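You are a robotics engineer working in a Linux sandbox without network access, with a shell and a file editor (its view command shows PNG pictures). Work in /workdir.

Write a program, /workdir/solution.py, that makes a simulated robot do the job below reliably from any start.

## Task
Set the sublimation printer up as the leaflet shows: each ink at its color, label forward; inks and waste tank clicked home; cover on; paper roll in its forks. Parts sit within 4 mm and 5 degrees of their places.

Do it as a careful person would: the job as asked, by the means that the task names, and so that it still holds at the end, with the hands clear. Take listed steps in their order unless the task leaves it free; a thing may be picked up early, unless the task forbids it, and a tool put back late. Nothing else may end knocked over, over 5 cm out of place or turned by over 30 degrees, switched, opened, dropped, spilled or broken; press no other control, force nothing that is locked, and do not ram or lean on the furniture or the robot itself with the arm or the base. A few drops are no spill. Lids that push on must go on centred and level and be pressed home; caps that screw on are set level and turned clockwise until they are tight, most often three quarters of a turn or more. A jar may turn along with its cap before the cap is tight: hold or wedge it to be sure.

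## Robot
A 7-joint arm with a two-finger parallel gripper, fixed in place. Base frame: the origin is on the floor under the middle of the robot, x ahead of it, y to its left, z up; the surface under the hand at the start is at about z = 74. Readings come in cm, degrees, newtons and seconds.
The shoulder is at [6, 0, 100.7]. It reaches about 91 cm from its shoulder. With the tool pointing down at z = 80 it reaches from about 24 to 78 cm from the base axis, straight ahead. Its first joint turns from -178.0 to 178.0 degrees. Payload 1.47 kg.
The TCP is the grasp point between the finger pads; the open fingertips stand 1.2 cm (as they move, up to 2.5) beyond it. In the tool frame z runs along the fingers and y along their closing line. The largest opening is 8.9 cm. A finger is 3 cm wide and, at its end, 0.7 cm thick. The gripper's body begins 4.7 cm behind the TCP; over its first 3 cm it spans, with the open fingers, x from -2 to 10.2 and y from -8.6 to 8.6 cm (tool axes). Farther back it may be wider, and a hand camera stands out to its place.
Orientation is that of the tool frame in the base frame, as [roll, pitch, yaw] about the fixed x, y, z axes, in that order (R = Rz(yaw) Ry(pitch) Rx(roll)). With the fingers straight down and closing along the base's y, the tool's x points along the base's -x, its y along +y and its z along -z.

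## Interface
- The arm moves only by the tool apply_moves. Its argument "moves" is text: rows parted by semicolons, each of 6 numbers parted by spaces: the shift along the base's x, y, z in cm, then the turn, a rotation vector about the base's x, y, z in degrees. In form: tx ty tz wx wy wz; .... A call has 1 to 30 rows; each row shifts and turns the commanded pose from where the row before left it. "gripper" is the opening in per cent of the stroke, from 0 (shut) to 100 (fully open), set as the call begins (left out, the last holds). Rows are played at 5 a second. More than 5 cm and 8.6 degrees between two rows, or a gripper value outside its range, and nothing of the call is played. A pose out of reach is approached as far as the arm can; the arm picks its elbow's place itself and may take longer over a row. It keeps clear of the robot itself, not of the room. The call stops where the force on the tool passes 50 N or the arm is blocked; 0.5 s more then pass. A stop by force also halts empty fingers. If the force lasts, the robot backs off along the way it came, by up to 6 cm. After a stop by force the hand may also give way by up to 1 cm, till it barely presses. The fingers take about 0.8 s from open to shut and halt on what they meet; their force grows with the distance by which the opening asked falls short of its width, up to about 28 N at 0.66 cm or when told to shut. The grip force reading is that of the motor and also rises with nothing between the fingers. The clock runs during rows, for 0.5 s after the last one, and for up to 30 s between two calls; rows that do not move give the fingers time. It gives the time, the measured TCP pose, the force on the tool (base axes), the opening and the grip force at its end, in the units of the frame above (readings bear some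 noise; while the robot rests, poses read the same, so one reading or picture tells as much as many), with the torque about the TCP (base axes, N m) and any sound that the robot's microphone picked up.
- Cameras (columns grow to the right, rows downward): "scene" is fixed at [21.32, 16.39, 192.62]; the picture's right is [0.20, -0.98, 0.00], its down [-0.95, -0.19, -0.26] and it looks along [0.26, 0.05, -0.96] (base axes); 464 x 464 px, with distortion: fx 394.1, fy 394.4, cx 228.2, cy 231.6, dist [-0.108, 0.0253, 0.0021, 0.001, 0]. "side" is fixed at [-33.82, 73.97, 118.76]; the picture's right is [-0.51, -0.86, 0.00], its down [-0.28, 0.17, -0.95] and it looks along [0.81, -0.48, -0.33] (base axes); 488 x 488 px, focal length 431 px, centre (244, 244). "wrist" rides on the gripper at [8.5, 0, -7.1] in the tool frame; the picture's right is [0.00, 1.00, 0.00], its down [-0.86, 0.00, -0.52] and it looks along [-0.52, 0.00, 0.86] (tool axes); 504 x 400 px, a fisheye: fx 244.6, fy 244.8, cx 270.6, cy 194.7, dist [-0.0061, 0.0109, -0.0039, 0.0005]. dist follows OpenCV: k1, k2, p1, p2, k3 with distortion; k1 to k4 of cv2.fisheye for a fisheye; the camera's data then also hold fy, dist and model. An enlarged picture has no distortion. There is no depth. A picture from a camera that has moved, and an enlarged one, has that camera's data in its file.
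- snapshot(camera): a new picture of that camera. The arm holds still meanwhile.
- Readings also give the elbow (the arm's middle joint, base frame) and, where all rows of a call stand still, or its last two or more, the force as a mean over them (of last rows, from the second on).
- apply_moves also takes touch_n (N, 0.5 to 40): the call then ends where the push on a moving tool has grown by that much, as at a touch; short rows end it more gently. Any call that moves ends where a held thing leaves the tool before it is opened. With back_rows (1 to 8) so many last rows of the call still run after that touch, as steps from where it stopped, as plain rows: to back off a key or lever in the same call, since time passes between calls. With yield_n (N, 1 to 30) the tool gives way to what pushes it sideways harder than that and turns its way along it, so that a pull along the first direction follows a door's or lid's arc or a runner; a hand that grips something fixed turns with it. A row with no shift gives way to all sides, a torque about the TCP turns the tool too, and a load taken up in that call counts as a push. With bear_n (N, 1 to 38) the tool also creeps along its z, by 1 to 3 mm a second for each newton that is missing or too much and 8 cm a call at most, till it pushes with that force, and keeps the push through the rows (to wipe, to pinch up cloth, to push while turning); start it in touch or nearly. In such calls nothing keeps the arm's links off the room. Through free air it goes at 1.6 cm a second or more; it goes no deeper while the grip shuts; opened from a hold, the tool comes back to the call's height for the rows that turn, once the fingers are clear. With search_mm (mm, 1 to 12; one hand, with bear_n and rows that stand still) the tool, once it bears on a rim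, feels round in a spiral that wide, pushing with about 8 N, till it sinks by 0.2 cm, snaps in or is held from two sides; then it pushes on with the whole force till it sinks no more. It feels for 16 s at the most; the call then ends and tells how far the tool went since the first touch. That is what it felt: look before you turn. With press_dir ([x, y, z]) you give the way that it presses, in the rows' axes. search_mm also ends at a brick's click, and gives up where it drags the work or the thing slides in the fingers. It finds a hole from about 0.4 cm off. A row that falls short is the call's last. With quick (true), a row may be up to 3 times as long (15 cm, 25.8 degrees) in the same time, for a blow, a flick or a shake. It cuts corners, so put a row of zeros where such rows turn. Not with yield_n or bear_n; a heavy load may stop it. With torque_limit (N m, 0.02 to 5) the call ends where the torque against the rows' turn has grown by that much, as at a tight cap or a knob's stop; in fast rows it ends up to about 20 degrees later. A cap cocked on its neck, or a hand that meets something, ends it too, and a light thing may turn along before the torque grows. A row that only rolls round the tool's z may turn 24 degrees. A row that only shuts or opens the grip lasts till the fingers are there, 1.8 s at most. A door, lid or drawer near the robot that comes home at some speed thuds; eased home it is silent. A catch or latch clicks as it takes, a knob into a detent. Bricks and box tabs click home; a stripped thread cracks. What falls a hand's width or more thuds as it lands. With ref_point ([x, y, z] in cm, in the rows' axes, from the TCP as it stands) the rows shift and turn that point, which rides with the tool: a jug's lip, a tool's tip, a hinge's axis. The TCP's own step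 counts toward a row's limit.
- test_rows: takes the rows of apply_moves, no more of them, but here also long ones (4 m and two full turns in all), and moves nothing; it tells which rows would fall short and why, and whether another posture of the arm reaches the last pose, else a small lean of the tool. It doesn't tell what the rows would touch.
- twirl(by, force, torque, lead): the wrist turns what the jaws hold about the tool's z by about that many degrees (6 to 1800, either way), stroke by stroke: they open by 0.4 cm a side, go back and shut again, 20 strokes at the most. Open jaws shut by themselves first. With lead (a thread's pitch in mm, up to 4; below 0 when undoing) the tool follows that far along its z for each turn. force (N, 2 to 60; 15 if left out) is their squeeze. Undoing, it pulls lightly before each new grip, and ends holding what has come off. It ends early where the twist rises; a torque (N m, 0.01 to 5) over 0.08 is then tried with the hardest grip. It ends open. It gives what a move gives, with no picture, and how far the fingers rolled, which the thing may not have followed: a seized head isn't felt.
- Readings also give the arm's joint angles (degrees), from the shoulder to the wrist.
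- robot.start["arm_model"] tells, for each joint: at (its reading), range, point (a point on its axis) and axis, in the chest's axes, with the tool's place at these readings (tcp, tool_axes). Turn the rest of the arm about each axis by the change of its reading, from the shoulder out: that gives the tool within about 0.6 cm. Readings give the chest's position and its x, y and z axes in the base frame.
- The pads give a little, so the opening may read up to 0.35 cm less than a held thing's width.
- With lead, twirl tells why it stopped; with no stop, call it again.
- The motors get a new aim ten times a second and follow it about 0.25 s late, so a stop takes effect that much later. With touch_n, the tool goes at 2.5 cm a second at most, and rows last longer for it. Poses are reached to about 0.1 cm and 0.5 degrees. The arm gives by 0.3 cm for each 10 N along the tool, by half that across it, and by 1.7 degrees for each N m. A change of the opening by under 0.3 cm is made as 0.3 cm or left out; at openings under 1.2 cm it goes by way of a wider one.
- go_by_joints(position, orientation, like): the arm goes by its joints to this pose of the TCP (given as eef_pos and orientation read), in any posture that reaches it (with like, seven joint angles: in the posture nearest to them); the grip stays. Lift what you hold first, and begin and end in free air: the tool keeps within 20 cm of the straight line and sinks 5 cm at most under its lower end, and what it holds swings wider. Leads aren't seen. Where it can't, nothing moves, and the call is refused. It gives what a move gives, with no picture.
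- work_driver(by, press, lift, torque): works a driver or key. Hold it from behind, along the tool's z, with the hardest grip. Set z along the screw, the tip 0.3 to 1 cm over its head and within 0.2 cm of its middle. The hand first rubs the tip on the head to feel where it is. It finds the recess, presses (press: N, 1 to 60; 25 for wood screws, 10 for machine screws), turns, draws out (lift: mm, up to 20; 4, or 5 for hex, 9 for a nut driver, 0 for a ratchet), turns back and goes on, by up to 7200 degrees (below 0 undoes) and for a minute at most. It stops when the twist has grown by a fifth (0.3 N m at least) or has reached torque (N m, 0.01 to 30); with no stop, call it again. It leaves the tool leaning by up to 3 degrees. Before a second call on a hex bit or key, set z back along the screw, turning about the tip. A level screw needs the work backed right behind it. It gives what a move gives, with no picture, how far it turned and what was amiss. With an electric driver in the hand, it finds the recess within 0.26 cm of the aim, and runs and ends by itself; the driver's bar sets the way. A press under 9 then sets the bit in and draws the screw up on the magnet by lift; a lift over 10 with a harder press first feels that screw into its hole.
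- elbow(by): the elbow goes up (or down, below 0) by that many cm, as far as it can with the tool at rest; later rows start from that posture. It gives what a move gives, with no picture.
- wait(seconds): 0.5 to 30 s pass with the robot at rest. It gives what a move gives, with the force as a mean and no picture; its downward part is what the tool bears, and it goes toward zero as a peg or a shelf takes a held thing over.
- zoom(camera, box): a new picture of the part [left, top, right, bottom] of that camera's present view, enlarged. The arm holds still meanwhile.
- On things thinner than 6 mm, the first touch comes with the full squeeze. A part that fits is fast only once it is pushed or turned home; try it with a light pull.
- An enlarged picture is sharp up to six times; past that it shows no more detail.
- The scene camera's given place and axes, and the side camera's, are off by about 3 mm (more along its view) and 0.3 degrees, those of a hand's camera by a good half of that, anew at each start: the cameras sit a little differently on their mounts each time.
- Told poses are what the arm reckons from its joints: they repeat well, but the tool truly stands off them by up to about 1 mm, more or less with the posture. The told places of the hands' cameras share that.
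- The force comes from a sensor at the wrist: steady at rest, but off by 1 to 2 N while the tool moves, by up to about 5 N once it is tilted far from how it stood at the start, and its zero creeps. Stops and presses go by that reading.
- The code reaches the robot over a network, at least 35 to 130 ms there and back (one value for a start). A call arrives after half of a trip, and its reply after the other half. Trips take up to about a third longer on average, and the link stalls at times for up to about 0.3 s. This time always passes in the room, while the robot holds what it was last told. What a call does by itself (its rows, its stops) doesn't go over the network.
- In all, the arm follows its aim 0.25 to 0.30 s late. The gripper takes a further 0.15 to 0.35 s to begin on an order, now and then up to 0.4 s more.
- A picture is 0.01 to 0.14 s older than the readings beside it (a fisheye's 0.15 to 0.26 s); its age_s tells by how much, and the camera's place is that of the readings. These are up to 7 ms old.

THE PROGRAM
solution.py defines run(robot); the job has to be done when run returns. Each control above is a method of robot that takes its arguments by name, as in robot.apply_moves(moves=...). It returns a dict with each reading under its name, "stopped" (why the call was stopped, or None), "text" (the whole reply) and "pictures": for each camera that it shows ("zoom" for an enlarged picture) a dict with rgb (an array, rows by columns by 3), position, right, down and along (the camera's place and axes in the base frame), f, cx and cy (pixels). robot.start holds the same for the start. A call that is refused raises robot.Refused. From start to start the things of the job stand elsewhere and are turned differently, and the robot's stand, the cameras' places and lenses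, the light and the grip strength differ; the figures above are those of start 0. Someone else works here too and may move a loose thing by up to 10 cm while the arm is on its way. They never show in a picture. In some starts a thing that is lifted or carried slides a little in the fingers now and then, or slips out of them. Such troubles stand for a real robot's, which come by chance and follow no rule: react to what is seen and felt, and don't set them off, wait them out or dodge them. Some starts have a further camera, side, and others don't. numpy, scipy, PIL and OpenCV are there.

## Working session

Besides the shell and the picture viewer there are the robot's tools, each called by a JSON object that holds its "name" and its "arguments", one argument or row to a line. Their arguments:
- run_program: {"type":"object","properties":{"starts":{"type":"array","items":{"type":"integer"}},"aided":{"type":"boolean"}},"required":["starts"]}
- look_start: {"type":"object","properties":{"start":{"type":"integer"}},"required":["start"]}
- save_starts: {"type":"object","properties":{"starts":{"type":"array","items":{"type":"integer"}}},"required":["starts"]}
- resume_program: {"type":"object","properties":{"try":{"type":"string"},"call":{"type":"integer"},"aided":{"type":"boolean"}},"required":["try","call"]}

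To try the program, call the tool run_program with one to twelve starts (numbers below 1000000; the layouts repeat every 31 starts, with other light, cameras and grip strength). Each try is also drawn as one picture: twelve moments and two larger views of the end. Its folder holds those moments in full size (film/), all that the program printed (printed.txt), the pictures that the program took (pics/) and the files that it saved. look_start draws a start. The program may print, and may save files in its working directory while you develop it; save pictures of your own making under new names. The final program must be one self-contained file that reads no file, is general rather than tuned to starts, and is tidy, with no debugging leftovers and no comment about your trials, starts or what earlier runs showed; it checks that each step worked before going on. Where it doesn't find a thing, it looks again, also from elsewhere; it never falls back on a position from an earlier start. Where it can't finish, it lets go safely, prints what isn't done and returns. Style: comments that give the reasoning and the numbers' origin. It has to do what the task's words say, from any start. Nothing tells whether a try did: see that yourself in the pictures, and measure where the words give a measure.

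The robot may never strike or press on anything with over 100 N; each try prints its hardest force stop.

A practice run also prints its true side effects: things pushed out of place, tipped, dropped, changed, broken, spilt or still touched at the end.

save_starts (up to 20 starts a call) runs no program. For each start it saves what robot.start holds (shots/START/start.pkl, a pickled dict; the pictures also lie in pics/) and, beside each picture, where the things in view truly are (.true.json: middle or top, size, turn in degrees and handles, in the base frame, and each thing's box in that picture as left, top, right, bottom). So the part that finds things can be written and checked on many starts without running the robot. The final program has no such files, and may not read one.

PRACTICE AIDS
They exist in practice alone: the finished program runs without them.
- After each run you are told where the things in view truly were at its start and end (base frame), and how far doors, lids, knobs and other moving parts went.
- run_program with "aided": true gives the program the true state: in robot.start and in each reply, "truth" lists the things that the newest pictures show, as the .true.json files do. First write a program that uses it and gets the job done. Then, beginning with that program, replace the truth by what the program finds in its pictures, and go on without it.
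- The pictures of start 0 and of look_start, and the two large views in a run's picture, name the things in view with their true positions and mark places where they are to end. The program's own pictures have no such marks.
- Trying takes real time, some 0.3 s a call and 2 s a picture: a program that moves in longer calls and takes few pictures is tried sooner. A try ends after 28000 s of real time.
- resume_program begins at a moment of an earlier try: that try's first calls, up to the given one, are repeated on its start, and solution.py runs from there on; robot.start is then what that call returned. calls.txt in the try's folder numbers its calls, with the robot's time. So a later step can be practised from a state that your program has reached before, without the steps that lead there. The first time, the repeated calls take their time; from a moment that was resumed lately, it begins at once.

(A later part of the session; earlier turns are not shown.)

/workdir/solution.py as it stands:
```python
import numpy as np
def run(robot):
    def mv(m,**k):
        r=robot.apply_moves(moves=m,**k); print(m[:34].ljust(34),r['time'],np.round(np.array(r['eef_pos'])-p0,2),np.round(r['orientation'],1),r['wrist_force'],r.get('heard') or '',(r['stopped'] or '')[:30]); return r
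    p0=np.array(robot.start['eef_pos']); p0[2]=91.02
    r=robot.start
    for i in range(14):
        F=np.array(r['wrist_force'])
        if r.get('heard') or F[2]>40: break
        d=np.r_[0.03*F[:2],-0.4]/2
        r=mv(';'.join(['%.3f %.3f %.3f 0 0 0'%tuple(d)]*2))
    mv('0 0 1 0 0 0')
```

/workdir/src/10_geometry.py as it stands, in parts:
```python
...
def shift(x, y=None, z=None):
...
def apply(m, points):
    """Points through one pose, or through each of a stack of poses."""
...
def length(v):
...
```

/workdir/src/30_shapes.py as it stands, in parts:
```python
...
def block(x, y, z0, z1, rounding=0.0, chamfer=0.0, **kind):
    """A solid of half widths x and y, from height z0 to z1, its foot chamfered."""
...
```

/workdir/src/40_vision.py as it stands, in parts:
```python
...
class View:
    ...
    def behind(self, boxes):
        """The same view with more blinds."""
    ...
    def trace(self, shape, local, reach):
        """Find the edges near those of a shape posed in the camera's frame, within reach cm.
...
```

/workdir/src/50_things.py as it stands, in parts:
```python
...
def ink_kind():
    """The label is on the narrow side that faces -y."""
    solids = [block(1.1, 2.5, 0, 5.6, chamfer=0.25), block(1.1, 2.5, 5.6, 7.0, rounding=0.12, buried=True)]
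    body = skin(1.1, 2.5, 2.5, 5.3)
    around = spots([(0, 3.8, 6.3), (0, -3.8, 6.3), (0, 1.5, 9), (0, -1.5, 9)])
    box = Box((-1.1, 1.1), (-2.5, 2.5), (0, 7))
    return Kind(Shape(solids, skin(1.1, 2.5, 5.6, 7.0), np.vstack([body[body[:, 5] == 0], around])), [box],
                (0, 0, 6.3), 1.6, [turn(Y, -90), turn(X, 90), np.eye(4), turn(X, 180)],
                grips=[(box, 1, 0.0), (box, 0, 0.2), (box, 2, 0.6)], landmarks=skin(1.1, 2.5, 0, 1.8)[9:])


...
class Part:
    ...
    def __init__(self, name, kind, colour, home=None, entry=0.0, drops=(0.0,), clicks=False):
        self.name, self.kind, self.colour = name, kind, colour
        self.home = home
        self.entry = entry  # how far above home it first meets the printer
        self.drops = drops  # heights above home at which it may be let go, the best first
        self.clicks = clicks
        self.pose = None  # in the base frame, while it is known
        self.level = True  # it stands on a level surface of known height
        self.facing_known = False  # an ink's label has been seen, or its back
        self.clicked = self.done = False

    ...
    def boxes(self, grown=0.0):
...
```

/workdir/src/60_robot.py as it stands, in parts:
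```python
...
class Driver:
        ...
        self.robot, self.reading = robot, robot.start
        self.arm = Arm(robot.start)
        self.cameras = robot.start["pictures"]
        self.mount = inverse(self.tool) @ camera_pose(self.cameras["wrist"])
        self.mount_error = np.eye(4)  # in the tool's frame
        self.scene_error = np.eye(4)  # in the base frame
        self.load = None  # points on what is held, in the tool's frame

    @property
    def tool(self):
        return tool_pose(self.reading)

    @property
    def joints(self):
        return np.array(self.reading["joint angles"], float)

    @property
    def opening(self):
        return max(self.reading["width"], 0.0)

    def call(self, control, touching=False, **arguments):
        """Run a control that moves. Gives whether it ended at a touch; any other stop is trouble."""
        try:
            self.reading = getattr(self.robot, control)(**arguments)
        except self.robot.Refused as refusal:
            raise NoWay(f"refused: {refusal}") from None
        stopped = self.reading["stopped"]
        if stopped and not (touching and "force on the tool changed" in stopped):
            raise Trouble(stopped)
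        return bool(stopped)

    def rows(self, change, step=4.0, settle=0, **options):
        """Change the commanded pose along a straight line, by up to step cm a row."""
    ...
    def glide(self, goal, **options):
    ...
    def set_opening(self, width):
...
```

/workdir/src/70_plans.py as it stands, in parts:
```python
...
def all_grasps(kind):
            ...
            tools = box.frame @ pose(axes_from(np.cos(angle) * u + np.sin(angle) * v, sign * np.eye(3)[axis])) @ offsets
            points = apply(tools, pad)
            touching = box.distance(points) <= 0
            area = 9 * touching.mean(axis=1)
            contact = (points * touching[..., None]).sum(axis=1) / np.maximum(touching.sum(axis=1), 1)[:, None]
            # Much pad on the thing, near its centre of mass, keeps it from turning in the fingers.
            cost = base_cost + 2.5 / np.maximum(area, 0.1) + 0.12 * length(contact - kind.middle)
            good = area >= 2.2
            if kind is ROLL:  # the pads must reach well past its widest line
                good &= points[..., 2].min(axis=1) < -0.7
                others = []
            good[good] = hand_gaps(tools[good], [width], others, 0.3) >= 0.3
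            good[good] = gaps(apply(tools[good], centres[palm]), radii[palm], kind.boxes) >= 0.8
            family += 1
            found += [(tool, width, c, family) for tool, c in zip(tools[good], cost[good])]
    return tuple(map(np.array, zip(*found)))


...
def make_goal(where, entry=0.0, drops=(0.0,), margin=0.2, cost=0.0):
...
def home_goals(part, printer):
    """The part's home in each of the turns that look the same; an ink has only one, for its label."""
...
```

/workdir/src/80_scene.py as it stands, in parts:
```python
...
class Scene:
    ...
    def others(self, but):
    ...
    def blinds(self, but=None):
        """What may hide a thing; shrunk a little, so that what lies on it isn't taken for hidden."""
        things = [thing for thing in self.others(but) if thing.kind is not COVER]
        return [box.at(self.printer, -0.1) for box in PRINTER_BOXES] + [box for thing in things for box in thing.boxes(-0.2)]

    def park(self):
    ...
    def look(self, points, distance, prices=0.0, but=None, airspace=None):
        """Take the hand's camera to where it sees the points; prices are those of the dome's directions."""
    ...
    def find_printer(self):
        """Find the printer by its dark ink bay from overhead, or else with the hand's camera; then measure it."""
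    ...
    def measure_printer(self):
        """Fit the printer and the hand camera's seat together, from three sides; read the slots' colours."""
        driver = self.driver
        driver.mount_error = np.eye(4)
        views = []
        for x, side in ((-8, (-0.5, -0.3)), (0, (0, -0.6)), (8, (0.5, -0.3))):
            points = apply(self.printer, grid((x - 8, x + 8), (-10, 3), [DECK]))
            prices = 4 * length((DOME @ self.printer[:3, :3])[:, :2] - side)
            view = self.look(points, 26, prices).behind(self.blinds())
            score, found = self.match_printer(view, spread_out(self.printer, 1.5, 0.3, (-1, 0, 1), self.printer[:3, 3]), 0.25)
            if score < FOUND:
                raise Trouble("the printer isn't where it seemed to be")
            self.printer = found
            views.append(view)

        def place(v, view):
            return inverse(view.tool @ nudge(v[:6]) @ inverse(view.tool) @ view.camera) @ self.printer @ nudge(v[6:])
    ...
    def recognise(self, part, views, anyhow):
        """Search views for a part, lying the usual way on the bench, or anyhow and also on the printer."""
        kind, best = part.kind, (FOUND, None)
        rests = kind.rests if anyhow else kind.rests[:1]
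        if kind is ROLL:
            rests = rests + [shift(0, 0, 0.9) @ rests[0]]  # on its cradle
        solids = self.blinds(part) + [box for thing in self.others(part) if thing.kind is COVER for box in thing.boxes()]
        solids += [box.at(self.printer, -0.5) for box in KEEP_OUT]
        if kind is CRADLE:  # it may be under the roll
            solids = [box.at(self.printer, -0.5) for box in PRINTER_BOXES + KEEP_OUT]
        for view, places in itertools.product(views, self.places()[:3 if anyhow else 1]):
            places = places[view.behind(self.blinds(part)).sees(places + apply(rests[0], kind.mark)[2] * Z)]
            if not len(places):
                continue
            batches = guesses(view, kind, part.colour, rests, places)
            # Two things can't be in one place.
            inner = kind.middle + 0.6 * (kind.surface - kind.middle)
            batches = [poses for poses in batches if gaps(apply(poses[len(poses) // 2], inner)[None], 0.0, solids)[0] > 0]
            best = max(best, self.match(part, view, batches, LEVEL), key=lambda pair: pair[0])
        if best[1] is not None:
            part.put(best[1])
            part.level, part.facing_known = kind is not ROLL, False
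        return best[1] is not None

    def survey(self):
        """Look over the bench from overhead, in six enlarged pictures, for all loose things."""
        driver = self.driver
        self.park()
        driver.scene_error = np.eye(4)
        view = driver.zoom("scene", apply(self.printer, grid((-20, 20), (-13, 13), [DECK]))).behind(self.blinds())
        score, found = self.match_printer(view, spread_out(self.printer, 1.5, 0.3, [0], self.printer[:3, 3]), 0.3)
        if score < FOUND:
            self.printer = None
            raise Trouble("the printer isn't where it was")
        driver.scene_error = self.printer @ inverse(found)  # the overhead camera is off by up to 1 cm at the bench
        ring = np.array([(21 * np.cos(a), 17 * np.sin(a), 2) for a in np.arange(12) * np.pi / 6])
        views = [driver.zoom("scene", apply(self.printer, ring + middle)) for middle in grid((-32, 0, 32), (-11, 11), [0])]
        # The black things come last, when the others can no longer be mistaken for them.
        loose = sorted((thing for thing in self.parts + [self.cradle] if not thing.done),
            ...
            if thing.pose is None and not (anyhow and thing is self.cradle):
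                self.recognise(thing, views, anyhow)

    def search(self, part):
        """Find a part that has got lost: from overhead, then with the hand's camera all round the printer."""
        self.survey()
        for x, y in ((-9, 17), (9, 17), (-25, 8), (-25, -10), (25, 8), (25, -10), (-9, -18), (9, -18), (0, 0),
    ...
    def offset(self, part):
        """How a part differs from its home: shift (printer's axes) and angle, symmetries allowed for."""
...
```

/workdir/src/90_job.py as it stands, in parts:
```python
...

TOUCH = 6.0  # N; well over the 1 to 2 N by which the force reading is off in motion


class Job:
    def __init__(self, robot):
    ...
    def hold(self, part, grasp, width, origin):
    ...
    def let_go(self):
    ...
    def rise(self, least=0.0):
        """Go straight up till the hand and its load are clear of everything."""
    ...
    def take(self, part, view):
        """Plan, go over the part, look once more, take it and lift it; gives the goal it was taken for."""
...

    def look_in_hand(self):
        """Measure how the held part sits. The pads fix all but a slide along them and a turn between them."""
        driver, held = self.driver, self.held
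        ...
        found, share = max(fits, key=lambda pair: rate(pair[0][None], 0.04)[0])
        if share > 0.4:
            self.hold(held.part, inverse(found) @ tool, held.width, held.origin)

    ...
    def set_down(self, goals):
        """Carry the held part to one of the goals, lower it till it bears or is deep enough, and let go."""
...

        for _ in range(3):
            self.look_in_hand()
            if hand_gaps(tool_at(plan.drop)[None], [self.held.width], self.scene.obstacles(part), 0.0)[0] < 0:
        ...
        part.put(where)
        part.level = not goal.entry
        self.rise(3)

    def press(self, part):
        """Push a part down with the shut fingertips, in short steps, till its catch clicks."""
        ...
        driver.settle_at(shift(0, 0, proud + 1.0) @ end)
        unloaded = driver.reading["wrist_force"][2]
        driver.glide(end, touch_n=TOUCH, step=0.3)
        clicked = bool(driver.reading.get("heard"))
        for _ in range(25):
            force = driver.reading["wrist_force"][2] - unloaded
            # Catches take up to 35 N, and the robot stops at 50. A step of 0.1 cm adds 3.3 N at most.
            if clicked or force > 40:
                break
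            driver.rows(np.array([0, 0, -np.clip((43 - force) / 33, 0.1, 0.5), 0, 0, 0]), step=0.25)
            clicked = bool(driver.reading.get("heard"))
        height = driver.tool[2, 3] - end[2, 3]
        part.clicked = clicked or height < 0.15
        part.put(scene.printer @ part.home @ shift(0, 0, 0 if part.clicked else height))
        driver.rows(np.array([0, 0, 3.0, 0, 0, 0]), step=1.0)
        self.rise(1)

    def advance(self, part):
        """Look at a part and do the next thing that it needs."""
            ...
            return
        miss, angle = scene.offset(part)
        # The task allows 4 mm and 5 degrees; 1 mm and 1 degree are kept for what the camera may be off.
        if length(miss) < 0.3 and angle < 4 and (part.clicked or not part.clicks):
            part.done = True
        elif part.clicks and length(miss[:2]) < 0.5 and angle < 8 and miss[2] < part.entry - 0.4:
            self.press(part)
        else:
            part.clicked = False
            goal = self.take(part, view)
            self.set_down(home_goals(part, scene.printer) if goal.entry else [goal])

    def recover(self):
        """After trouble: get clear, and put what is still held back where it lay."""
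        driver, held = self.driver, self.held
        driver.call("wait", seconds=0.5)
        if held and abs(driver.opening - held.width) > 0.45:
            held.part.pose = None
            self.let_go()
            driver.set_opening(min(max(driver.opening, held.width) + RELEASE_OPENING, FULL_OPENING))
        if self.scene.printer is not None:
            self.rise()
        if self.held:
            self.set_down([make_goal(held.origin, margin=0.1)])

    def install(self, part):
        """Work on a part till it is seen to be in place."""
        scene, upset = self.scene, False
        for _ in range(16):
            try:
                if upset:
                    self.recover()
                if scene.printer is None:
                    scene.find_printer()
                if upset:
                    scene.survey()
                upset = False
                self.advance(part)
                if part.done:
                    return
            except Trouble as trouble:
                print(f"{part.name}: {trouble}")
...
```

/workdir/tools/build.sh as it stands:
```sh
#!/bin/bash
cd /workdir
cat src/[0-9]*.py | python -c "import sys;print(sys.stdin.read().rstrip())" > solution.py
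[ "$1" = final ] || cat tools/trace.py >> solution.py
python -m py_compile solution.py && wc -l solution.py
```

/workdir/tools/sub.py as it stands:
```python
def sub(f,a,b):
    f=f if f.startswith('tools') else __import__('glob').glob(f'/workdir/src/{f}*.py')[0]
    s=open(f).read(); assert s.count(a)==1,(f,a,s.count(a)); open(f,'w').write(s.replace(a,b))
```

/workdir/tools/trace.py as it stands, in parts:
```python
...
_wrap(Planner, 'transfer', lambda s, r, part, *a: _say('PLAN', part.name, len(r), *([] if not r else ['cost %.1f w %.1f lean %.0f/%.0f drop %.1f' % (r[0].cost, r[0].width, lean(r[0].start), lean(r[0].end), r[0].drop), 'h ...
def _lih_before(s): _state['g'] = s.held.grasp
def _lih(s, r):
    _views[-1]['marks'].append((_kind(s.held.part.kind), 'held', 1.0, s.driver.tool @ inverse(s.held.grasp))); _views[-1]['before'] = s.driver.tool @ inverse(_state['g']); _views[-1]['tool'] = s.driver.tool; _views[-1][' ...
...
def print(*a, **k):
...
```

View /workdir/start0/pics/000_scene.png

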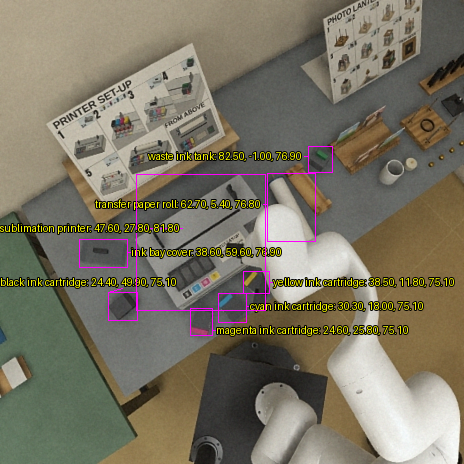

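```bash
cd /workdir; cat > /tmp/e1.py <<'EOF'
exec(open('tools/sub.py').read())
# 1. the printer does not hide itself
sub('80','''        things = [thing for thing in self.others(but) if thing.kind is not COVER]
        return [box.at(self.printer, -0.1) for box in PRINTER_BOXES] + [box for thing in things for box in thing.boxes(-0.2)]''',
'''        things = [thing for thing in self.others(but) if thing.kind is not COVER]
        fixed = PRINTER_BOXES[2:] if but is PRINTER else PRINTER_BOXES
        return [box.at(self.printer, -0.1) for box in fixed] + [box for thing in things for box in thing.boxes(-0.2)]''')
sub('80','''view = self.look(points, 26, prices).behind(self.blinds())''','''view = self.look(points, 26, prices).behind(self.blinds(PRINTER))''')
sub('80','''[DECK]))).behind(self.blinds())''','''[DECK]))).behind(self.blinds(PRINTER))''')
# 4. ink model
sub('50','''    solids = [block(1.1, 2.5, 0, 5.6, chamfer=0.25), block(1.1, 2.5, 5.6, 7.0, rounding=0.12, buried=True)]''',
'''    solids = [block(1.1, 2.5, 0, 5.62, chamfer=0.28), block(1.1, 2.5, 5.62, 7.0, rounding=0.2, buried=True)]''')
sub('50','''np.vstack([body[body[:, 5] == 0], around])), [box],''','''np.vstack([body[body[:, 5] == 0], around]), spacing=0.3), [box],''')
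# 2. press
sub('60','''    def call(self, control, touching=False, **arguments):''','''    @property
    def force(self):
        return np.array(self.reading["wrist_force"], float)

    def call(self, control, touching=False, **arguments):''')
sub('90','''        unloaded = driver.reading["wrist_force"][2]
        driver.glide(end, touch_n=TOUCH, step=0.3)
        clicked = bool(driver.reading.get("heard"))
        for _ in range(25):
            force = driver.reading["wrist_force"][2] - unloaded
            # Catches take up to 35 N, and the robot stops at 50. A step of 0.1 cm adds 3.3 N at most.
            if clicked or force > 40:
                break
            driver.rows(np.array([0, 0, -np.clip((43 - force) / 33, 0.1, 0.5), 0, 0, 0]), step=0.25)
            clicked = bool(driver.reading.get("heard"))
        height = driver.tool[2, 3] - end[2, 3]
        part.clicked = clicked or height < 0.15
        part.put(scene.printer @ part.home @ shift(0, 0, 0 if part.clicked else height))
        driver.rows(np.array([0, 0, 3.0, 0, 0, 0]), step=1.0)
        self.rise(1)''','''        unloaded = driver.force
        driver.glide(end, touch_n=TOUCH, step=0.3)
        for _ in range(25):
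            force = driver.force - unloaded
            # Catches take up to 35 N, and the robot stops at 50. A step of 0.1 cm adds 3.3 N at most.
            if driver.heard_click() or force[2] > 40:
                break
            # The loaded arm bends and drags the part sideways, which would jam it; so give way to that.
            driver.rows(np.r_[0.035 * force[:2], -np.clip((43 - force[2]) / 33, 0.1, 0.4), 0, 0, 0], step=0.25)
        height = driver.tool[2, 3] - end[2, 3]
        part.clicked = driver.heard_click() or height < 0.1
        part.put(scene.printer @ part.home @ shift(0, 0, 0 if part.clicked else height))
        driver.rows(np.array([0, 0, 2.0 + 0.07 * max(force[2], 0), 0, 0, 0]), step=1.0)  # the arm gave 0.7 mm a newton
        self.rise(1)''')
sub('60','''    def call(self, control, touching=False, **arguments):''','''    def heard_click(self):
        return any(word in str(self.reading.get("heard")) for word in ("snap", "click"))

    def call(self, control, touching=False, **arguments):''')
EOF
python /tmp/e1.py; grep -h -o "heard[^,]*" -r runs/*/printed.txt | sort | uniq -c | head; grep -h -E "snap|thud|click" -r runs/*/log.txt runs/*/printed.txt | head -20; cat runs/013_start1/calls.txt | head -5; ls runs/013_start1
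```

```text
      2 heard': 'snap'}
[104]     apply_moves z 91.00 F [-6.3 -5.4 20.2] w 0.00 snap 
[268]     apply_moves z 91.00 F [-9.  -3.4 20.6] w 0.00 snap 
[608]     apply_moves z 90.99 F [-11.7  -6.6  27.5] w 0.00 snap 
[755]     apply_moves z 90.97 F [-8.2 -5.2 19.6] w 0.00 snap 
{'stopped': None, 'time': 75.6, 'eef_pos': [59.87, 8.15, 88.37], 'wrist_force': [-12.6, -3.7, 23.8], 'width': 1.4, 'grasp_force': 28.0, 'heard': 'snap'}
{'time': 97.8, 'eef_pos': [41.22, 26.86, 91.03], 'wrist_force': [-6.0, -4.1, 16.5], 'width': 0.0, 'grasp_force': 21.7, 'heard': 'snap'}
0.004 -0.012 -0.200 0 0 0;0.004 -0 105.4 [-0.1  -0.12 -0.01] [-179.6   -0.2  -15.1] [-0.9, -1.0, 15.2] snap 
1 2.4 s go_by_joints
2 2.5 s zoom
3 5.9 s go_by_joints
4 7.6 s go_by_joints
5 9.6 s go_by_joints
calls.txt
film
film.png
log.txt
pics
printed.txt
solution.py
views.pkl
```

```bash
cd /workdir; grep -v -E "match|survey |printer v" runs/013_start1/log.txt | head -150
```

```text
[17]     joints off [ 37.47   3.22   3.5  111.36 -18.62  81.19 137.22] [ 50.5   3.3  -9.9 111.2 -17.8  81.1 136.6]
[24] printer [ 54.63  20.79  73.99   0.01   0.06 -45.05] mount [ 0.17 -0.05 -0.18  0.09  0.07  0.14] ['black ink', 'cyan ink', 'magenta ink', 'yellow ink']
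[24] SURVEY
[27] ADVANCE black ink
[43]   label True x up
[43] TAKE black ink
[43] PLAN black ink 8 cost 3.1 w 5.0 lean 45/45 drop 1.9 home [ 90.  22.  -1. 116. -42.  72. 140.] [ 12.  13.   4. 112.  38.  83.  46.]
[69] SET_DOWN 
[70]   in hand v13 [-0.06 -0.02  0.06 -0.01 -0.28  0.04] w 4.99
[76]   in hand v14 [ 0.2  -0.02 -0.02  0.02 -1.13  0.  ] w 4.99
[86] ADVANCE black ink
[89]   offset black ink [-0.   -0.03  2.04] 1.8 deg
[89] PRESS black ink
[89]   offset black ink [-0.   -0.03  2.04] 1.8 deg
[93]     joints off [ 35.55  -4.76   1.78 122.52   0.29  62.27  52.25] [ 25.4  -4.9  11.8 122.5   1.2  62.4  51.6]
[97]     apply_moves z 93.27 F [0.  0.  0.1] w 0.00  stopped in row 6: the force on the tool 
[100]     apply_moves z 92.61 F [-4.  -3.7 15.4] w 0.00  
[101]     apply_moves z 92.51 F [-7.3 -4.3 21.5] w 0.00  
[102]     apply_moves z 92.41 F [-9.7 -6.7 29. ] w 0.00  
[103]     apply_moves z 91.23 F [-4.9 -3.3 16. ] w 0.00  
[104]     apply_moves z 91.00 F [-6.3 -5.4 20.2] w 0.00 snap 
[106] ADVANCE black ink
[111]   offset black ink [ 0.01  0.05 -0.27] 1.9 deg
[111] ADVANCE cyan ink
[117]   label True x up
[117] TAKE cyan ink
[117] PLAN cyan ink 280 cost 6.0 w 7.0 lean 15/15 drop 0.0 [ 7.  -4.5 11.8 -1.   0.   0. ] [ 63.  -3.   0. 143.  -5.  55. -15.] [ 13.   3.   2. 129.  13.  35. 141.]
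[131]     joints off [ 63.41  -3.34   0.48 142.6   -5.31  55.22 -15.09] [ 76.3  -3.5 -12.6 142.6  -6.1  55.3 -14.6]
[145] >>> cyan ink: stopped in row 4: the held thing left the tool; the commanded pose is now the measured one
[145] RECOVER 
[148] SURVEY
[152] ADVANCE cyan ink
[163]   label True x up
[163] TAKE cyan ink
[163] PLAN cyan ink 274 cost 5.9 w 7.0 lean 15/15 drop 0.0 [ 0.47 -2.75 11.8   0.87 -0.5  -0.  ] [ 63.  -3.   0. 143.  -5.  55. -12.] [16. 22.  2. 98.  0. 75.  2.]
[192] SET_DOWN 
[193]   in hand v28 [ 0.01 -0.04  0.08 -0.03 -0.06  0.14] w 6.98
[198]   in hand v29 [-0.02  0.02 -0.01 -0.15 -0.03  0.  ] w 6.98
[202]     apply_moves z 87.48 F [-0.2  0.1  0.2] w 6.98  stopped in row 6: the force on the tool 
[205] ADVANCE cyan ink
[209] TAKE cyan ink
[209] PLAN cyan ink 21 cost 2.8 w 5.0 lean 45/45 drop 1.9 home [  -9.   16.    7.  107.   42.   77. -124.] [  9.  13.   4. 106.  36.  89.  48.]
[231] SET_DOWN 
[232]   in hand v32 [ 0.15 -0.03 -0.01  0.09  0.02 -0.08] w 4.99
[240]   in hand v33 [ 0.04  0.01  0.06 -0.05  1.41  0.03] w 4.99
[246]     apply_moves z 89.47 F [-0.1  0.2 -0.3] w 4.99  stopped in row 12: the force on the tool
[249] ADVANCE cyan ink
[253]   offset cyan ink [ 0.05 -0.    2.24] 1.9 deg
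[253] PRESS cyan ink
[253]   offset cyan ink [ 0.05 -0.    2.24] 1.9 deg
[257]     joints off [ 31.61  -3.93   1.9  121.28   0.26  62.69  48.44] [ 23.2  -4.1  10.1 121.2   1.1  62.8  47.7]
[262]     apply_moves z 93.29 F [-0.5  0.3  0.5] w 0.00  stopped in row 6: the force on the tool 
[262]     apply_moves z 93.29 F [-3.1 -0.2  8.7] w 0.00  
[264]     apply_moves z 92.61 F [-5.8 -1.2 14.2] w 0.00  
[266]     apply_moves z 92.54 F [-7.1 -2.5 21.4] w 0.00  
[266]     apply_moves z 92.49 F [-10.7  -4.8  29.2] w 0.00  
[268]     apply_moves z 91.33 F [-6.3 -2.8 17.6] w 0.00  
[268]     apply_moves z 91.00 F [-9.  -3.4 20.6] w 0.00 snap 
[270] ADVANCE cyan ink
[275]   offset cyan ink [ 0.11  0.01 -0.23] 2.8 deg
[275] ADVANCE magenta ink
[280]   label True x up
[280] TAKE magenta ink
[280] PLAN magenta ink 25 cost 3.0 w 5.0 lean 45/45 drop 1.9 home [ 70.  16.   1. 126. -62.  53. 131.] [  6.  16.   4. 101.  34.  92.  47.]
[302] SET_DOWN 
[303]   in hand v38 [-1.04 -0.02  1.2   0.06  9.61  0.  ] w 4.99
[303] >>> magenta ink: it can't be set down the way it is held
[303] RECOVER 
[306] SET_DOWN 
[307]   in hand v39 [-0.03  0.01  0.   -0.04 -1.89  0.01] w 4.99
[309]   in hand v40 [ 0.02  0.   -0.   -0.04  1.49  0.  ] w 4.99
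[316] SURVEY
[322] ADVANCE magenta ink
[331] TAKE magenta ink
[331] PLAN magenta ink 24 cost 3.0 w 5.0 lean 46/45 drop 1.9 home [ 73.  16.  -1. 126. -62.  53. 131.] [  6.  16.   4. 101.  34.  92.  47.]
[352] SET_DOWN 
[353]   in hand v50 [ 0.04 -0.04  0.08  0.05  1.02  0.  ] w 4.99
[360]   in hand v51 [ 0.19  0.03 -0.02 -0.1  -1.8   0.1 ] w 4.99
[370] ADVANCE magenta ink
[374]   offset magenta ink [ 0.03 -0.05  2.1 ] 2.8 deg
[374] PRESS magenta ink
[374]   offset magenta ink [ 0.03 -0.05  2.1 ] 2.8 deg
[382]     apply_moves z 93.34 F [-0.1  0.5  0.2] w 0.00  stopped in row 6: the force on the tool 
[385]     apply_moves z 92.63 F [-3.9 -1.9 13.5] w 0.00  
[386]     apply_moves z 92.61 F [-6.2 -3.6 21.9] w 0.00  
[387]     apply_moves z 92.60 F [-9.3 -5.5 29. ] w 0.00  
[388]     apply_moves z 92.51 F [-12.3  -7.4  36.3] w 0.00  
[388]     apply_moves z 92.51 F [-14.4  -8.3  40. ] w 0.00  
[389]     apply_moves z 92.51 F [-15.   -8.8  41.8] w 0.00  
[391] ADVANCE magenta ink
[396]   offset magenta ink [0.1  0.03 1.31] 3.7 deg
[396] PRESS magenta ink
[396]   offset magenta ink [0.1  0.03 1.31] 3.7 deg
[404]     apply_moves z 92.56 F [-0.4  0.3  1.2] w 0.00  stopped in row 5: the force on the tool 
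[405]     apply_moves z 92.56 F [-3.3 -1.4  9.5] w 0.00  
[406]     apply_moves z 92.55 F [-6.9 -3.5 18.4] w 0.00  
[407]     apply_moves z 92.53 F [-10.5  -5.6  27.3] w 0.00  
[408]     apply_moves z 92.51 F [-14.   -5.9  34.3] w 0.00  
[409]     apply_moves z 92.48 F [-16.5  -7.4  39.8] w 0.00  
[409]     apply_moves z 92.47 F [-17.1  -8.1  41.6] w 0.00  
[412] ADVANCE magenta ink
[416]   offset magenta ink [0.11 0.02 1.28] 3.8 deg
[416] PRESS magenta ink
[416]   offset magenta ink [0.11 0.02 1.28] 3.8 deg
[424]     apply_moves z 92.52 F [-1.   0.2  2. ] w 0.00  stopped in row 5: the force on the tool 
[425]     apply_moves z 92.52 F [-1.7 -0.8  8.6] w 0.00  
[426]     apply_moves z 92.51 F [-5.1 -2.7 17.4] w 0.00  
[427]     apply_moves z 92.50 F [-8.7 -5.1 26.4] w 0.00  
[428]     apply_moves z 92.45 F [-14.2  -6.4  35.1] w 0.00  
[429]     apply_moves z 92.45 F [-14.4  -7.1  39. ] w 0.00  
[430]     apply_moves z 92.44 F [-15.   -7.5  40.8] w 0.00  
[432] ADVANCE magenta ink
[436]   offset magenta ink [0.08 0.04 1.21] 3.9 deg
[436] PRESS magenta ink
[436]   offset magenta ink [0.08 0.04 1.21] 3.9 deg
[440]     joints off [ 27.71  -2.1    2.1  120.99   0.2   61.15  44.76] [ 19.7  -2.4   9.9 121.2   0.4  61.   44.5]
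[445]     apply_moves z 92.47 F [-0.1  0.4  0.7] w 0.00  stopped in row 6: the force on the tool 
[446]     apply_moves z 92.46 F [-3.2 -1.4  9.3] w 0.00  
[447]     apply_moves z 92.45 F [-7.4 -3.4 18.6] w 0.00  
[448]     apply_moves z 92.44 F [-11.3  -5.9  27.7] w 0.00  
[449]     apply_moves z 92.44 F [-14.3  -7.7  34.6] w 0.00  
[450]     apply_moves z 92.43 F [-16.2  -9.   39.9] w 0.00  
[451]     apply_moves z 92.42 F [-17.1  -9.5  41.9] w 0.00  
[453] ADVANCE magenta ink
[458]   offset magenta ink [0.1  0.04 1.23] 3.4 deg
[458] PRESS magenta ink
[458]   offset magenta ink [0.1  0.04 1.23] 3.4 deg
[461]     joints off [ 27.71  -2.11   2.1  120.97   0.2   61.18  44.76] [ 19.   -2.1  10.7 120.9   0.5  61.2  44.6]
[465]     apply_moves z 92.46 F [-0.2  0.3  0.9] w 0.00  stopped in row 6: the force on the tool 
[466]     apply_moves z 92.46 F [-3.  -1.4  9.6] w 0.00  
[468]     apply_moves z 92.46 F [-7.  -3.7 18.4] w 0.00  
[469]     apply_moves z 92.44 F [-10.7  -6.   27.4] w 0.00  
[470]     apply_moves z 92.43 F [-14.9  -8.3  36.4] w 0.00  
[470]     apply_moves z 92.43 F [-16.4  -9.2  39.8] w 0.00  
[471]     apply_moves z 92.42 F [-17.5  -9.8  42. ] w 0.00  
[473] ADVANCE magenta ink
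[478]   offset magenta ink [0.07 0.06 1.2 ] 3.9 deg
[478] PRESS magenta ink
[478]   offset magenta ink [0.07 0.06 1.2 ] 3.9 deg
[481]     joints off [ 27.71  -2.09   2.1  121.     0.2   61.13  44.76] [ 18.2  -2.1  11.4 121.1   0.5  61.   44.1]
[485]     apply_moves z 92.44 F [-0.2  0.6  1. ] w 0.00  stopped in row 6: the force on the tool 
[486]     apply_moves z 92.44 F [-3.4 -1.2  9.4] w 0.00  
[487]     apply_moves z 92.43 F [-6.7 -3.2 18. ] w 0.00  
[488]     apply_moves z 92.42 F [-11.4  -5.6  27.6] w 0.00  
[489]     apply_moves z 92.41 F [-14.1  -7.4  34.8] w 0.00  
[490]     apply_moves z 92.41 F [-16.4  -9.   40.4] w 0.00  
[492] ADVANCE magenta ink
[497]   offset magenta ink [0.06 0.04 1.19] 3.9 deg
[497] PRESS magenta ink
[497]   offset magenta ink [0.06 0.04 1.19] 3.9 deg
```

```bash
cd /workdir; cat > /tmp/e2.py <<'EOF'
exec(open('tools/sub.py').read())
sub('50','''        self.clicked = self.done = False''','''        self.felt_home = False  # the hand has felt it arrive at its depth, or heard it click
        self.done = False''')
sub('70','''            if kind is ROLL:  # the pads must reach well past its widest line
                good &= points[..., 2].min(axis=1) < -0.7''','''            if kind is ROLL:  # the pads must reach well past its widest line, but not down to its cradle
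                good &= np.abs(points[..., 2].min(axis=1) + 1.35) < 0.65''')
sub('80','''        solids = self.blinds(part) + [box for thing in self.others(part) if thing.kind is COVER for box in thing.boxes()]
        solids += [box.at(self.printer, -0.5) for box in KEEP_OUT]
        if kind is CRADLE:  # it may be under the roll
            solids = [box.at(self.printer, -0.5) for box in PRINTER_BOXES + KEEP_OUT]
''','''        solids = [box.at(self.printer, -0.3) for box in PRINTER_BOXES + KEEP_OUT]
        solids += [box for thing in self.others(part) if {kind, thing.kind} != {ROLL, CRADLE} for box in thing.boxes(-0.2)]
''')
sub('80','''                self.recognise(thing, views, anyhow)
''','''                self.recognise(thing, views, anyhow)
        roll = self.parts[-1].pose
        if self.cradle.pose is None and roll is not None and roll[2, 3] < self.printer[2, 3] + 5:
            self.cradle.pose = shift(0, 0, self.printer[2, 3] - roll[2, 3]) @ roll  # hidden under the roll
''')
sub('90','''    def look_in_hand(self):
        """Measure how the held part sits. The pads fix all but a slide along them and a turn between them."""''',
'''    def look_in_hand(self, least=0.3):
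        """Measure how the held part sits. The pads fix all but a slide along them and a turn between them.

        So near the lens the measure is good to 2 mm only; a change of less than least cm isn't believed.
        """''')
sub('90','''        if share > 0.4:
            self.hold(''','''        change = length(apply(found, kind.surface) - apply(pivot @ rest, kind.surface)).max()
        if share > 0.4 and change > least:
            self.hold(''')
sub('90','''        for _ in range(3):
            self.look_in_hand()''','''        for least in (0.3, 0.0, 0.0):
            self.look_in_hand(least)''')
sub('90','''        part.level = not goal.entry
''','''        part.level = not goal.entry
        part.felt_home = bool(goal.entry) and not part.clicks
''')
sub('90','''        part.clicked = driver.heard_click() or height < 0.1
        part.put(scene.printer @ part.home @ shift(0, 0, 0 if part.clicked else height))''','''        part.felt_home = driver.heard_click() or height < 0.1
        part.put(scene.printer @ part.home @ shift(0, 0, 0 if part.felt_home else height))''')
s=open('src/90_job.py').read()
s=s[:s.index('        miss, angle = scene.offset(part)\n')]+'''        miss, angle = scene.offset(part)
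        # The task allows 4 mm and 5 degrees. A catch holds its part closer than that; for the loose parts
        # 1 mm and 1 degree are kept for what the camera may be off. Depth is better felt than seen.
        aside, turned = (0.5, 8) if part.clicks else (0.3, 4)
        in_line = length(miss[:2]) < aside and angle < turned
        part.done = part.felt_home = part.felt_home and in_line and abs(miss[2]) < 0.7
        if part.done:
            return
        if part.clicks and in_line and miss[2] < part.entry - 0.4:
            self.press(part)
        else:
            goal = self.take(part, view)
            self.set_down(home_goals(part, scene.printer) if goal.entry else [goal])

    def recover(self):
        """After trouble: get clear, and put what is still held back where it lay."""
        driver, held = self.driver, self.held
        driver.call("wait", seconds=0.5)
        if held and abs(driver.opening - held.width) > 0.45:
            held.part.pose = None
            self.let_go()
            driver.set_opening(min(max(driver.opening, held.width) + RELEASE_OPENING, FULL_OPENING))
        if self.scene.printer is not None:
            self.rise()
        if self.held:
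            self.set_down([make_goal(held.origin, margin=0.1)])

    def next_part(self):
        """The part to work on: any ink while one is missing, then the others in the leaflet's order."""
        left = [part for part in self.scene.parts if not part.done]
        inks = [part for part in left if part.kind is INK]
        return min(inks or left[:1], key=lambda part: part.setbacks // 3, default=None)

    def work(self):
        scene, upset, checked = self.scene, True, False
        for _ in range(STEPS):
            part = self.next_part()
            if part is None and not checked:  # the cover lies loose, and the arm has passed it since
                part, checked = scene.parts[4], True
            if part is None or part.setbacks >= SETBACKS:
                break
            try:
                if upset:
                    self.recover()
                    if scene.printer is None:
                        scene.find_printer()
                    scene.survey()
                    upset = False
                else:
                    self.advance(part)
            except Trouble as trouble:
                print(f"{part.name}: {trouble}")
                part.setbacks += 1
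                upset = True

    def leave(self):
        """End with empty hands, clear of everything."""
        for step in (self.recover, self.lay_down, self.scene.park):
            try:
                step()
            except Trouble as trouble:
                print(f"Leaving: {trouble}")

    def lay_down(self):
        """The last resort for a part that is still held: lower it till it bears, and open."""
        if self.held:
            self.driver.rows(np.array([0, 0, -30.0, 0, 0, 0]), touch_n=TOUCH)
            self.driver.set_opening(self.held.width + RELEASE_OPENING)
            self.let_go()
            self.rise(5)


def run(robot):
    job = Job(robot)
    job.work()
    job.leave()
    missing = [part.name for part in job.scene.parts if not part.done]
    print("Not done: " + ", ".join(missing) if missing else "The printer is set up.")
'''
open('src/90_job.py','w').write(s)
sub('90','''is off in motion
''','''is off in motion
STEPS = 100  # an untroubled job takes about 25
SETBACKS = 10  # a part is given up after so many steps that failed
''')
sub('50','''        self.done = False''','''        self.setbacks = 0
        self.done = False''')
sub('tools/trace.py','def _lih_before(s):','def _lih_before(s, *a):')
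sub('tools/trace.py','def _lih(s, r):','def _lih(s, r, *a):')
EOF
python /tmp/e2.py; tools/build.sh
```

```text
1756 solution.py
```

{"name": "run_program", "arguments": {
  "starts": [1,4,9,10]
}}

```text
start 1: the program ran to its end; ended at 686 s after 485 calls; force stops 0; side effects: none; picture: runs/015_start1/film.png
truly, at the start (base frame, cm): ink bay cover middle [40.6, 50.4, 76.9], turned 137.0 degrees; transfer paper roll middle [72.8, -7.6, 77.7], turned 72.0 degrees; waste ink tank middle [54.0, -3.3, 76.9], turned -88.0 degrees; black ink cartridge middle [23.1, 41.7, 75.1], turned -28.0 degrees; cyan ink cartridge middle [21.9, 29.0, 75.1], turned 173.0 degrees; magenta ink cartridge middle [35.9, 39.9, 75.1], turned -13.0 degrees; yellow ink cartridge middle [30.6, 19.6, 75.1], turned -37.0 degrees; roll cradle middle [72.8, -7.6, 75.1], turned -18.0 degrees; sublimation printer middle [54.7, 20.7, 81.8], turned -45.0 degrees
truly, at the end (base frame, cm): ink bay cover middle [44.4, 23.7, 87.7], turned 135.0 degrees; transfer paper roll middle [59.7, 25.9, 88.2], turned 135.0 degrees; waste ink tank middle [59.8, 8.2, 84.4], turned -45.0 degrees; black ink cartridge middle [41.2, 26.8, 85.0], turned -45.0 degrees; cyan ink cartridge middle [43.3, 24.7, 85.0], turned -46.0 degrees; magenta ink cartridge middle [45.4, 22.6, 85.1], turned -46.0 degrees; yellow ink cartridge middle [47.6, 20.4, 85.1], turned -45.0 degrees
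cover: stopped in row 4: the held thing left the tool; the commanded pose is now the measured one
cover: stopped in row 1: the held thing left the tool; the commanded pose is now the measured one
The printer is set up.

start 4: the program ran to its end; ended at 962 s after 662 calls; force stops 0; side effects: none; picture: runs/015_start4/film.png
truly, at the start (base frame, cm): ink bay cover middle [75.0, 12.9, 76.9], turned 133.0 degrees; transfer paper roll middle [70.0, -55.8, 77.7], turned -19.0 degrees; waste ink tank middle [59.6, -43.0, 76.9], turned -7.0 degrees; black ink cartridge middle [44.6, 14.7, 75.1], turned -84.0 degrees; cyan ink cartridge middle [53.2, 6.8, 75.1], turned 77.0 degrees; magenta ink cartridge middle [45.6, -18.8, 75.1], turned 115.0 degrees; yellow ink cartridge middle [63.5, 13.8, 75.1], turned 90.0 degrees; sublimation printer middle [63.3, -19.0, 81.8], turned -90.0 degrees
truly, at the end (base frame, cm): ink bay cover middle [58.1, -9.8, 87.7], turned 90.0 degrees; transfer paper roll middle [70.5, -18.9, 88.2], turned 90.0 degrees; waste ink tank middle [58.1, -31.5, 84.4], turned 90.0 degrees; black ink cartridge middle [58.1, -5.2, 85.0], turned -90.0 degrees; cyan ink cartridge middle [58.1, -8.2, 85.0], turned -90.0 degrees; magenta ink cartridge middle [58.1, -11.2, 85.1], turned -90.0 degrees; yellow ink cartridge middle [58.1, -14.2, 85.0], turned -90.0 degrees
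black ink: it isn't where it was
black ink: it has been moved
black ink: it isn't where it was
yellow ink: it has turned in the fingers
black ink: it has been moved
black ink: it doesn't lie as planned
black ink: it isn't where it was
waste tank: the held thing left the tool; the commanded pose is now the measured one
The printer is set up.

start 9: the program ran to its end; ended at 701 s after 467 calls; force stops 0; side effects: none; picture: runs/015_start9/film.png
truly, at the start (base frame, cm): ink bay cover middle [63.4, 8.3, 76.9], turned 146.0 degrees; transfer paper roll middle [52.9, -47.8, 77.7], turned 22.0 degrees; waste ink tank middle [31.0, -33.3, 76.9], turned -67.0 degrees; black ink cartridge middle [58.2, 18.5, 75.1], turned 0.0 degrees; cyan ink cartridge middle [46.4, 6.6, 75.1], turned 20.0 degrees; magenta ink cartridge middle [30.0, -8.8, 75.1], turned 42.0 degrees; yellow ink cartridge middle [38.3, 21.3, 75.1], turned -129.0 degrees; sublimation printer middle [48.3, -19.0, 81.8], turned -90.0 degrees
truly, at the end (base frame, cm): ink bay cover middle [43.1, -9.7, 87.7], turned 90.0 degrees; transfer paper roll middle [55.6, -19.0, 88.2], turned 90.0 degrees; waste ink tank middle [43.1, -31.5, 84.4], turned -90.0 degrees; black ink cartridge middle [43.1, -5.2, 85.0], turned 90.0 degrees; cyan ink cartridge middle [43.1, -8.2, 85.0], turned -90.0 degrees; magenta ink cartridge middle [43.1, -11.2, 85.0], turned -90.0 degrees; yellow ink cartridge middle [43.1, -14.2, 85.0], turned -90.0 degrees
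cyan ink: it isn't in the fingers
The printer is set up.

start 10: the program ran to its end; ended at 267 s after 141 calls; force stops 0; side effects: none; picture: runs/015_start10/film.png
truly, at the start (base frame, cm): ink bay cover middle [30.3, 63.9, 76.9], turned 71.0 degrees; transfer paper roll middle [81.2, 15.6, 77.7], turned 44.0 degrees; waste ink tank middle [65.4, 12.5, 76.9], turned 170.0 degrees; black ink cartridge middle [11.2, 59.6, 75.1], turned 156.0 degrees; cyan ink cartridge middle [32.8, 23.8, 75.1], turned -127.0 degrees; magenta ink cartridge middle [13.0, 48.1, 75.1], turned 38.0 degrees; yellow ink cartridge middle [23.5, 45.2, 75.1], turned -1.0 degrees; sublimation printer middle [47.6, 34.9, 81.8], turned -45.0 degrees
truly, at the end (base frame, cm): ink bay cover middle [30.3, 63.9, 76.9], turned 71.0 degrees; transfer paper roll middle [81.2, 15.6, 77.7], turned 44.0 degrees; waste ink tank middle [65.4, 12.5, 76.9], turned 170.0 degrees; black ink cartridge middle [11.2, 59.6, 75.1], turned 156.0 degrees; cyan ink cartridge middle [32.7, 23.8, 75.1], turned -127.0 degrees; magenta ink cartridge middle [13.0, 48.1, 75.1], turned 38.0 degrees; yellow ink cartridge middle [23.5, 45.2, 75.1], turned -1.0 degrees; sublimation printer middle [47.6, 34.9, 81.8], turned -45.0 degrees
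black ink: it isn't where it was
black ink: it isn't where it was
black ink: it isn't where it was
cyan ink: the arm finds no way there
cyan ink: the arm finds no way there
cyan ink: the arm finds no way there
magenta ink: the arm finds no way there
magenta ink: the arm finds no way there
magenta ink: the arm finds no way there
yellow ink: the arm finds no way there
yellow ink: the arm finds no way there
yellow ink: the arm finds no way there
black ink: the arm finds no way there
black ink: the arm finds no way there
black ink: the arm finds no way there
cyan ink: the arm finds no way there
cyan ink: the arm finds no way there
cyan ink: the arm finds no way there
magenta ink: the arm finds no way there
magenta ink: the arm finds no way there
magenta ink: the arm finds no way there
yellow ink: the arm finds no way there
yellow ink: the arm finds no way there
yellow ink: the arm finds no way there
black ink: the arm finds no way there
black ink: the arm finds no way there
black ink: the arm finds no way there
cyan ink: the arm finds no way there
cyan ink: the arm finds no way there
cyan ink: the arm finds no way there
magenta ink: the arm finds no way there
magenta ink: the arm finds no way there
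magenta ink: the arm finds no way there
yellow ink: the arm finds no way there
yellow ink: the arm finds no way there
yellow ink: the arm finds no way there
black ink: the arm finds no way there
Leaving: the arm finds no way there
Not done: black ink, cyan ink, magenta ink, yellow ink, cover, waste tank, paper roll
```

```bash
cd /workdir; ls runs | tail -6; grep -v -E "match|survey |printer v" runs/015_start10/log.txt | head -40; grep -E "match|survey" runs/015_start10/log.txt | head -40
```

```text
013_start4
014_start1
015_start1
015_start10
015_start4
015_start9
[0] RECOVER 
[23] printer [ 47.56  34.82  74.06  -0.01  -0.03 -45.05] mount [ 0.3  -0.08 -0.27  0.04  0.07 -0.06] ['black ink', 'cyan ink', 'magenta ink', 'yellow ink']
[23] SURVEY
[26] ADVANCE black ink
[57]   NOT confirmed black ink
[57] >>> black ink: it isn't where it was
[57] RECOVER 
[58] SURVEY
[62]   NOT confirmed cradle
[62] ADVANCE black ink
[86]   NOT confirmed black ink
[86] >>> black ink: it isn't where it was
[86] RECOVER 
[87] SURVEY
[91]   NOT confirmed cradle
[91] ADVANCE black ink
[115]   NOT confirmed black ink
[115] >>> black ink: it isn't where it was
[115] RECOVER 
[117] SURVEY
[121]   NOT confirmed cradle
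[121] ADVANCE cyan ink
[146]   label True x up
[146] TAKE cyan ink
[146] PLAN cyan ink 110 cost 6.3 w 5.0 lean 15/15 drop 0.0 [ 0.47 -2.75 11.8   0.87 -0.5   0.  ] [  70.    5.  -35.  133. -165.  -29.  -30.] [ 40.  15.   2. 108. -16.  64. -55.]
[182] SET_DOWN 
[184]   in hand v37 [0. 0. 0. 0. 0. 0.] w 4.99
[187]     travel failed refused: it found no way there; nothing moved [  -5.   -5.   41.  126. -169.  -43.  -23.] [ 40.  15.   2. 108. -16.  64. -55.]
[187] >>> cyan ink: the arm finds no way there
[187] RECOVER 
[188] SET_DOWN 
[189]   in hand v38 [0. 0. 0. 0. 0. 0.] w 4.99
[194]   in hand v39 [0. 0. 0. 0. 0. 0.] w 4.99
[198]     apply_moves z 76.97 F [ 0.1 -0.4  0.2] w 4.99  stopped in row 6: the force on the tool 
[201] SURVEY
[201]     travel failed no clear path [  64.    5.  -29.  133. -166.  -29.  -29.] [-30. -24.   0. 105.   0. 100. -29.]
[201]     travel failed no clear path [  64.    5.  -29.  133. -166.  -29.  -29.] [-40. -24.   0. 105.   0. 100. -29.]
[201]     travel failed no clear path [  64.    5.  -29.  133. -166.  -29.  -29.] [-50. -24.   0. 105.   0. 100. -29.]
[201]     travel failed no clear path [  64.    5.  -29.  133. -166.  -29.  -29.] [-60. -24.   0. 105.   0. 100. -29.]
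[201]     travel failed no clear path [  64.    5.  -29.  133. -166.  -29.  -29.] [-70. -24.   0. 105.   0. 100. -29.]
[26]   match waste tank v9 level 0.84 [28.48 -3.18  0.    0.1  -0.04 35.67]
[26]   match waste tank v10 level 0.83 [  28.47   -3.18   -0.     -0.12    0.03 -144.65]
[26]   match paper roll v5 level 0.35 [-40.99   5.45   2.8    0.03   0.02  90.1 ]
[26]   match paper roll v6 level 0.30 [-40.58   5.55   3.7    0.03  -0.01  90.12]
[26]   match paper roll v7 level 0.32 [ -15.34  -22.5     2.8    -0.     -0.04 -170.82]
[26]   match paper roll v9 level 0.81 [37.55 10.4   2.8   0.03 -0.05 88.64]
[26]   match paper roll v10 level 0.74 [37.46 10.5   3.71  0.03 -0.26 88.69]
[26]   match cradle v9 level 0.40 [  47.42  -26.67   -0.      0.     -0.03 -180.  ]
[26]   match cyan ink v7 level 0.88 [ -2.08 -21.86   1.1   -0.14   0.99   0.  ]
[26]   match magenta ink v5 level 0.91 [-33.37 -11.69   1.1   -0.12  -0.99  -0.  ]
[26]   match yellow ink v5 level 0.88 [-21.84  -7.36   1.1   -0.72  -0.7    0.  ]
[26]   match yellow ink v6 level 0.55 [-22.12  -7.05   1.1   -0.71  -0.7    0.  ]
[26]   match cover v5 level 0.82 [-32.8    8.36  -0.     0.04  -0.02 115.9 ]
[26]   match cover v6 level 0.82 [-32.78   8.35  -0.     0.01   0.05 115.92]
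[26]   match black ink v5 level 0.40 [-37.57  -1.15   1.1   -0.63  -0.78   0.  ]
[26]   match black ink v6 level 0.42 [-37.59  -1.13   1.1   -0.63  -0.78   0.  ]
[26]   match black ink v7 level 0.30 [-16.27 -14.77   1.1   -0.8    0.6    0.  ]
[26]   match black ink v8 level 0.29 [12.3  12.89  1.11  1.    0.06 -0.  ]
[26]   match black ink v10 level 0.37 [12.3  12.92  1.1   1.    0.06 -0.  ]
[26]   match black ink v5 level 0.72 [-45.32 -11.09   2.5   90.06   0.1  140.54]
[26]   match black ink v5 level 0.52 [-10.44 -11.36  13.2   89.93  -0.04 -89.63]
[26]   match black ink v5 level 0.70 [-7.77 -5.78 12.54 -1.   -0.04  0.  ]
[26]   match black ink v6 level 0.75 [-45.25 -11.14   2.5   90.08   0.09 142.  ]
[26]   match black ink v6 level 0.61 [ -11.48  -10.72   13.2    90.     -0.02 -173.87]
[26]   match black ink v6 level 0.71 [-8.   -5.99 12.54 -1.    0.01  0.  ]
[26]   match black ink v7 level 0.31 [-19.27  -2.05   2.5   90.     0.03 -28.06]
[26]   match black ink v7 level 0.52 [  -3.4   -10.79   13.2    90.      0.   -173.64]
[26]   match black ink v7 level 0.72 [-8.01 -5.97 12.54 -1.    0.    0.  ]
[26]   match black ink v8 level 0.28 [25.07  4.46  1.1  -1.    0.    0.  ]
[26]   match black ink v8 level 0.49 [  -5.73  -10.64   13.2    90.01   -0.04 -172.42]
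[26]   match black ink v8 level 0.62 [-5.77 -9.99 12.55 -0.01  1.   -0.  ]
[26]   match black ink v9 level 0.29 [21.58 -8.27  1.1   0.82  0.57 -0.  ]
[26]   match black ink v9 level 0.77 [ 12.62 -10.41  11.8    0.     1.    -0.  ]
[26]   match black ink v10 level 0.37 [12.3  12.92  1.1   1.    0.06 -0.  ]
[26]   match black ink v10 level 0.51 [15.86  4.81 11.8  -0.05  1.   -0.  ]
[26]   survey black ink [ 12.62 -10.41  11.8    0.     1.    -0.  ]
[26]   survey cyan ink [ -2.08 -21.86   1.1   -0.14   0.99   0.  ]
[26]   survey magenta ink [-33.37 -11.69   1.1   -0.12  -0.99  -0.  ]
[26]   survey yellow ink [-21.84  -7.36   1.1   -0.72  -0.7    0.  ]
[26]   survey cover [-32.78   8.35  -0.     0.01   0.05 115.92]
```

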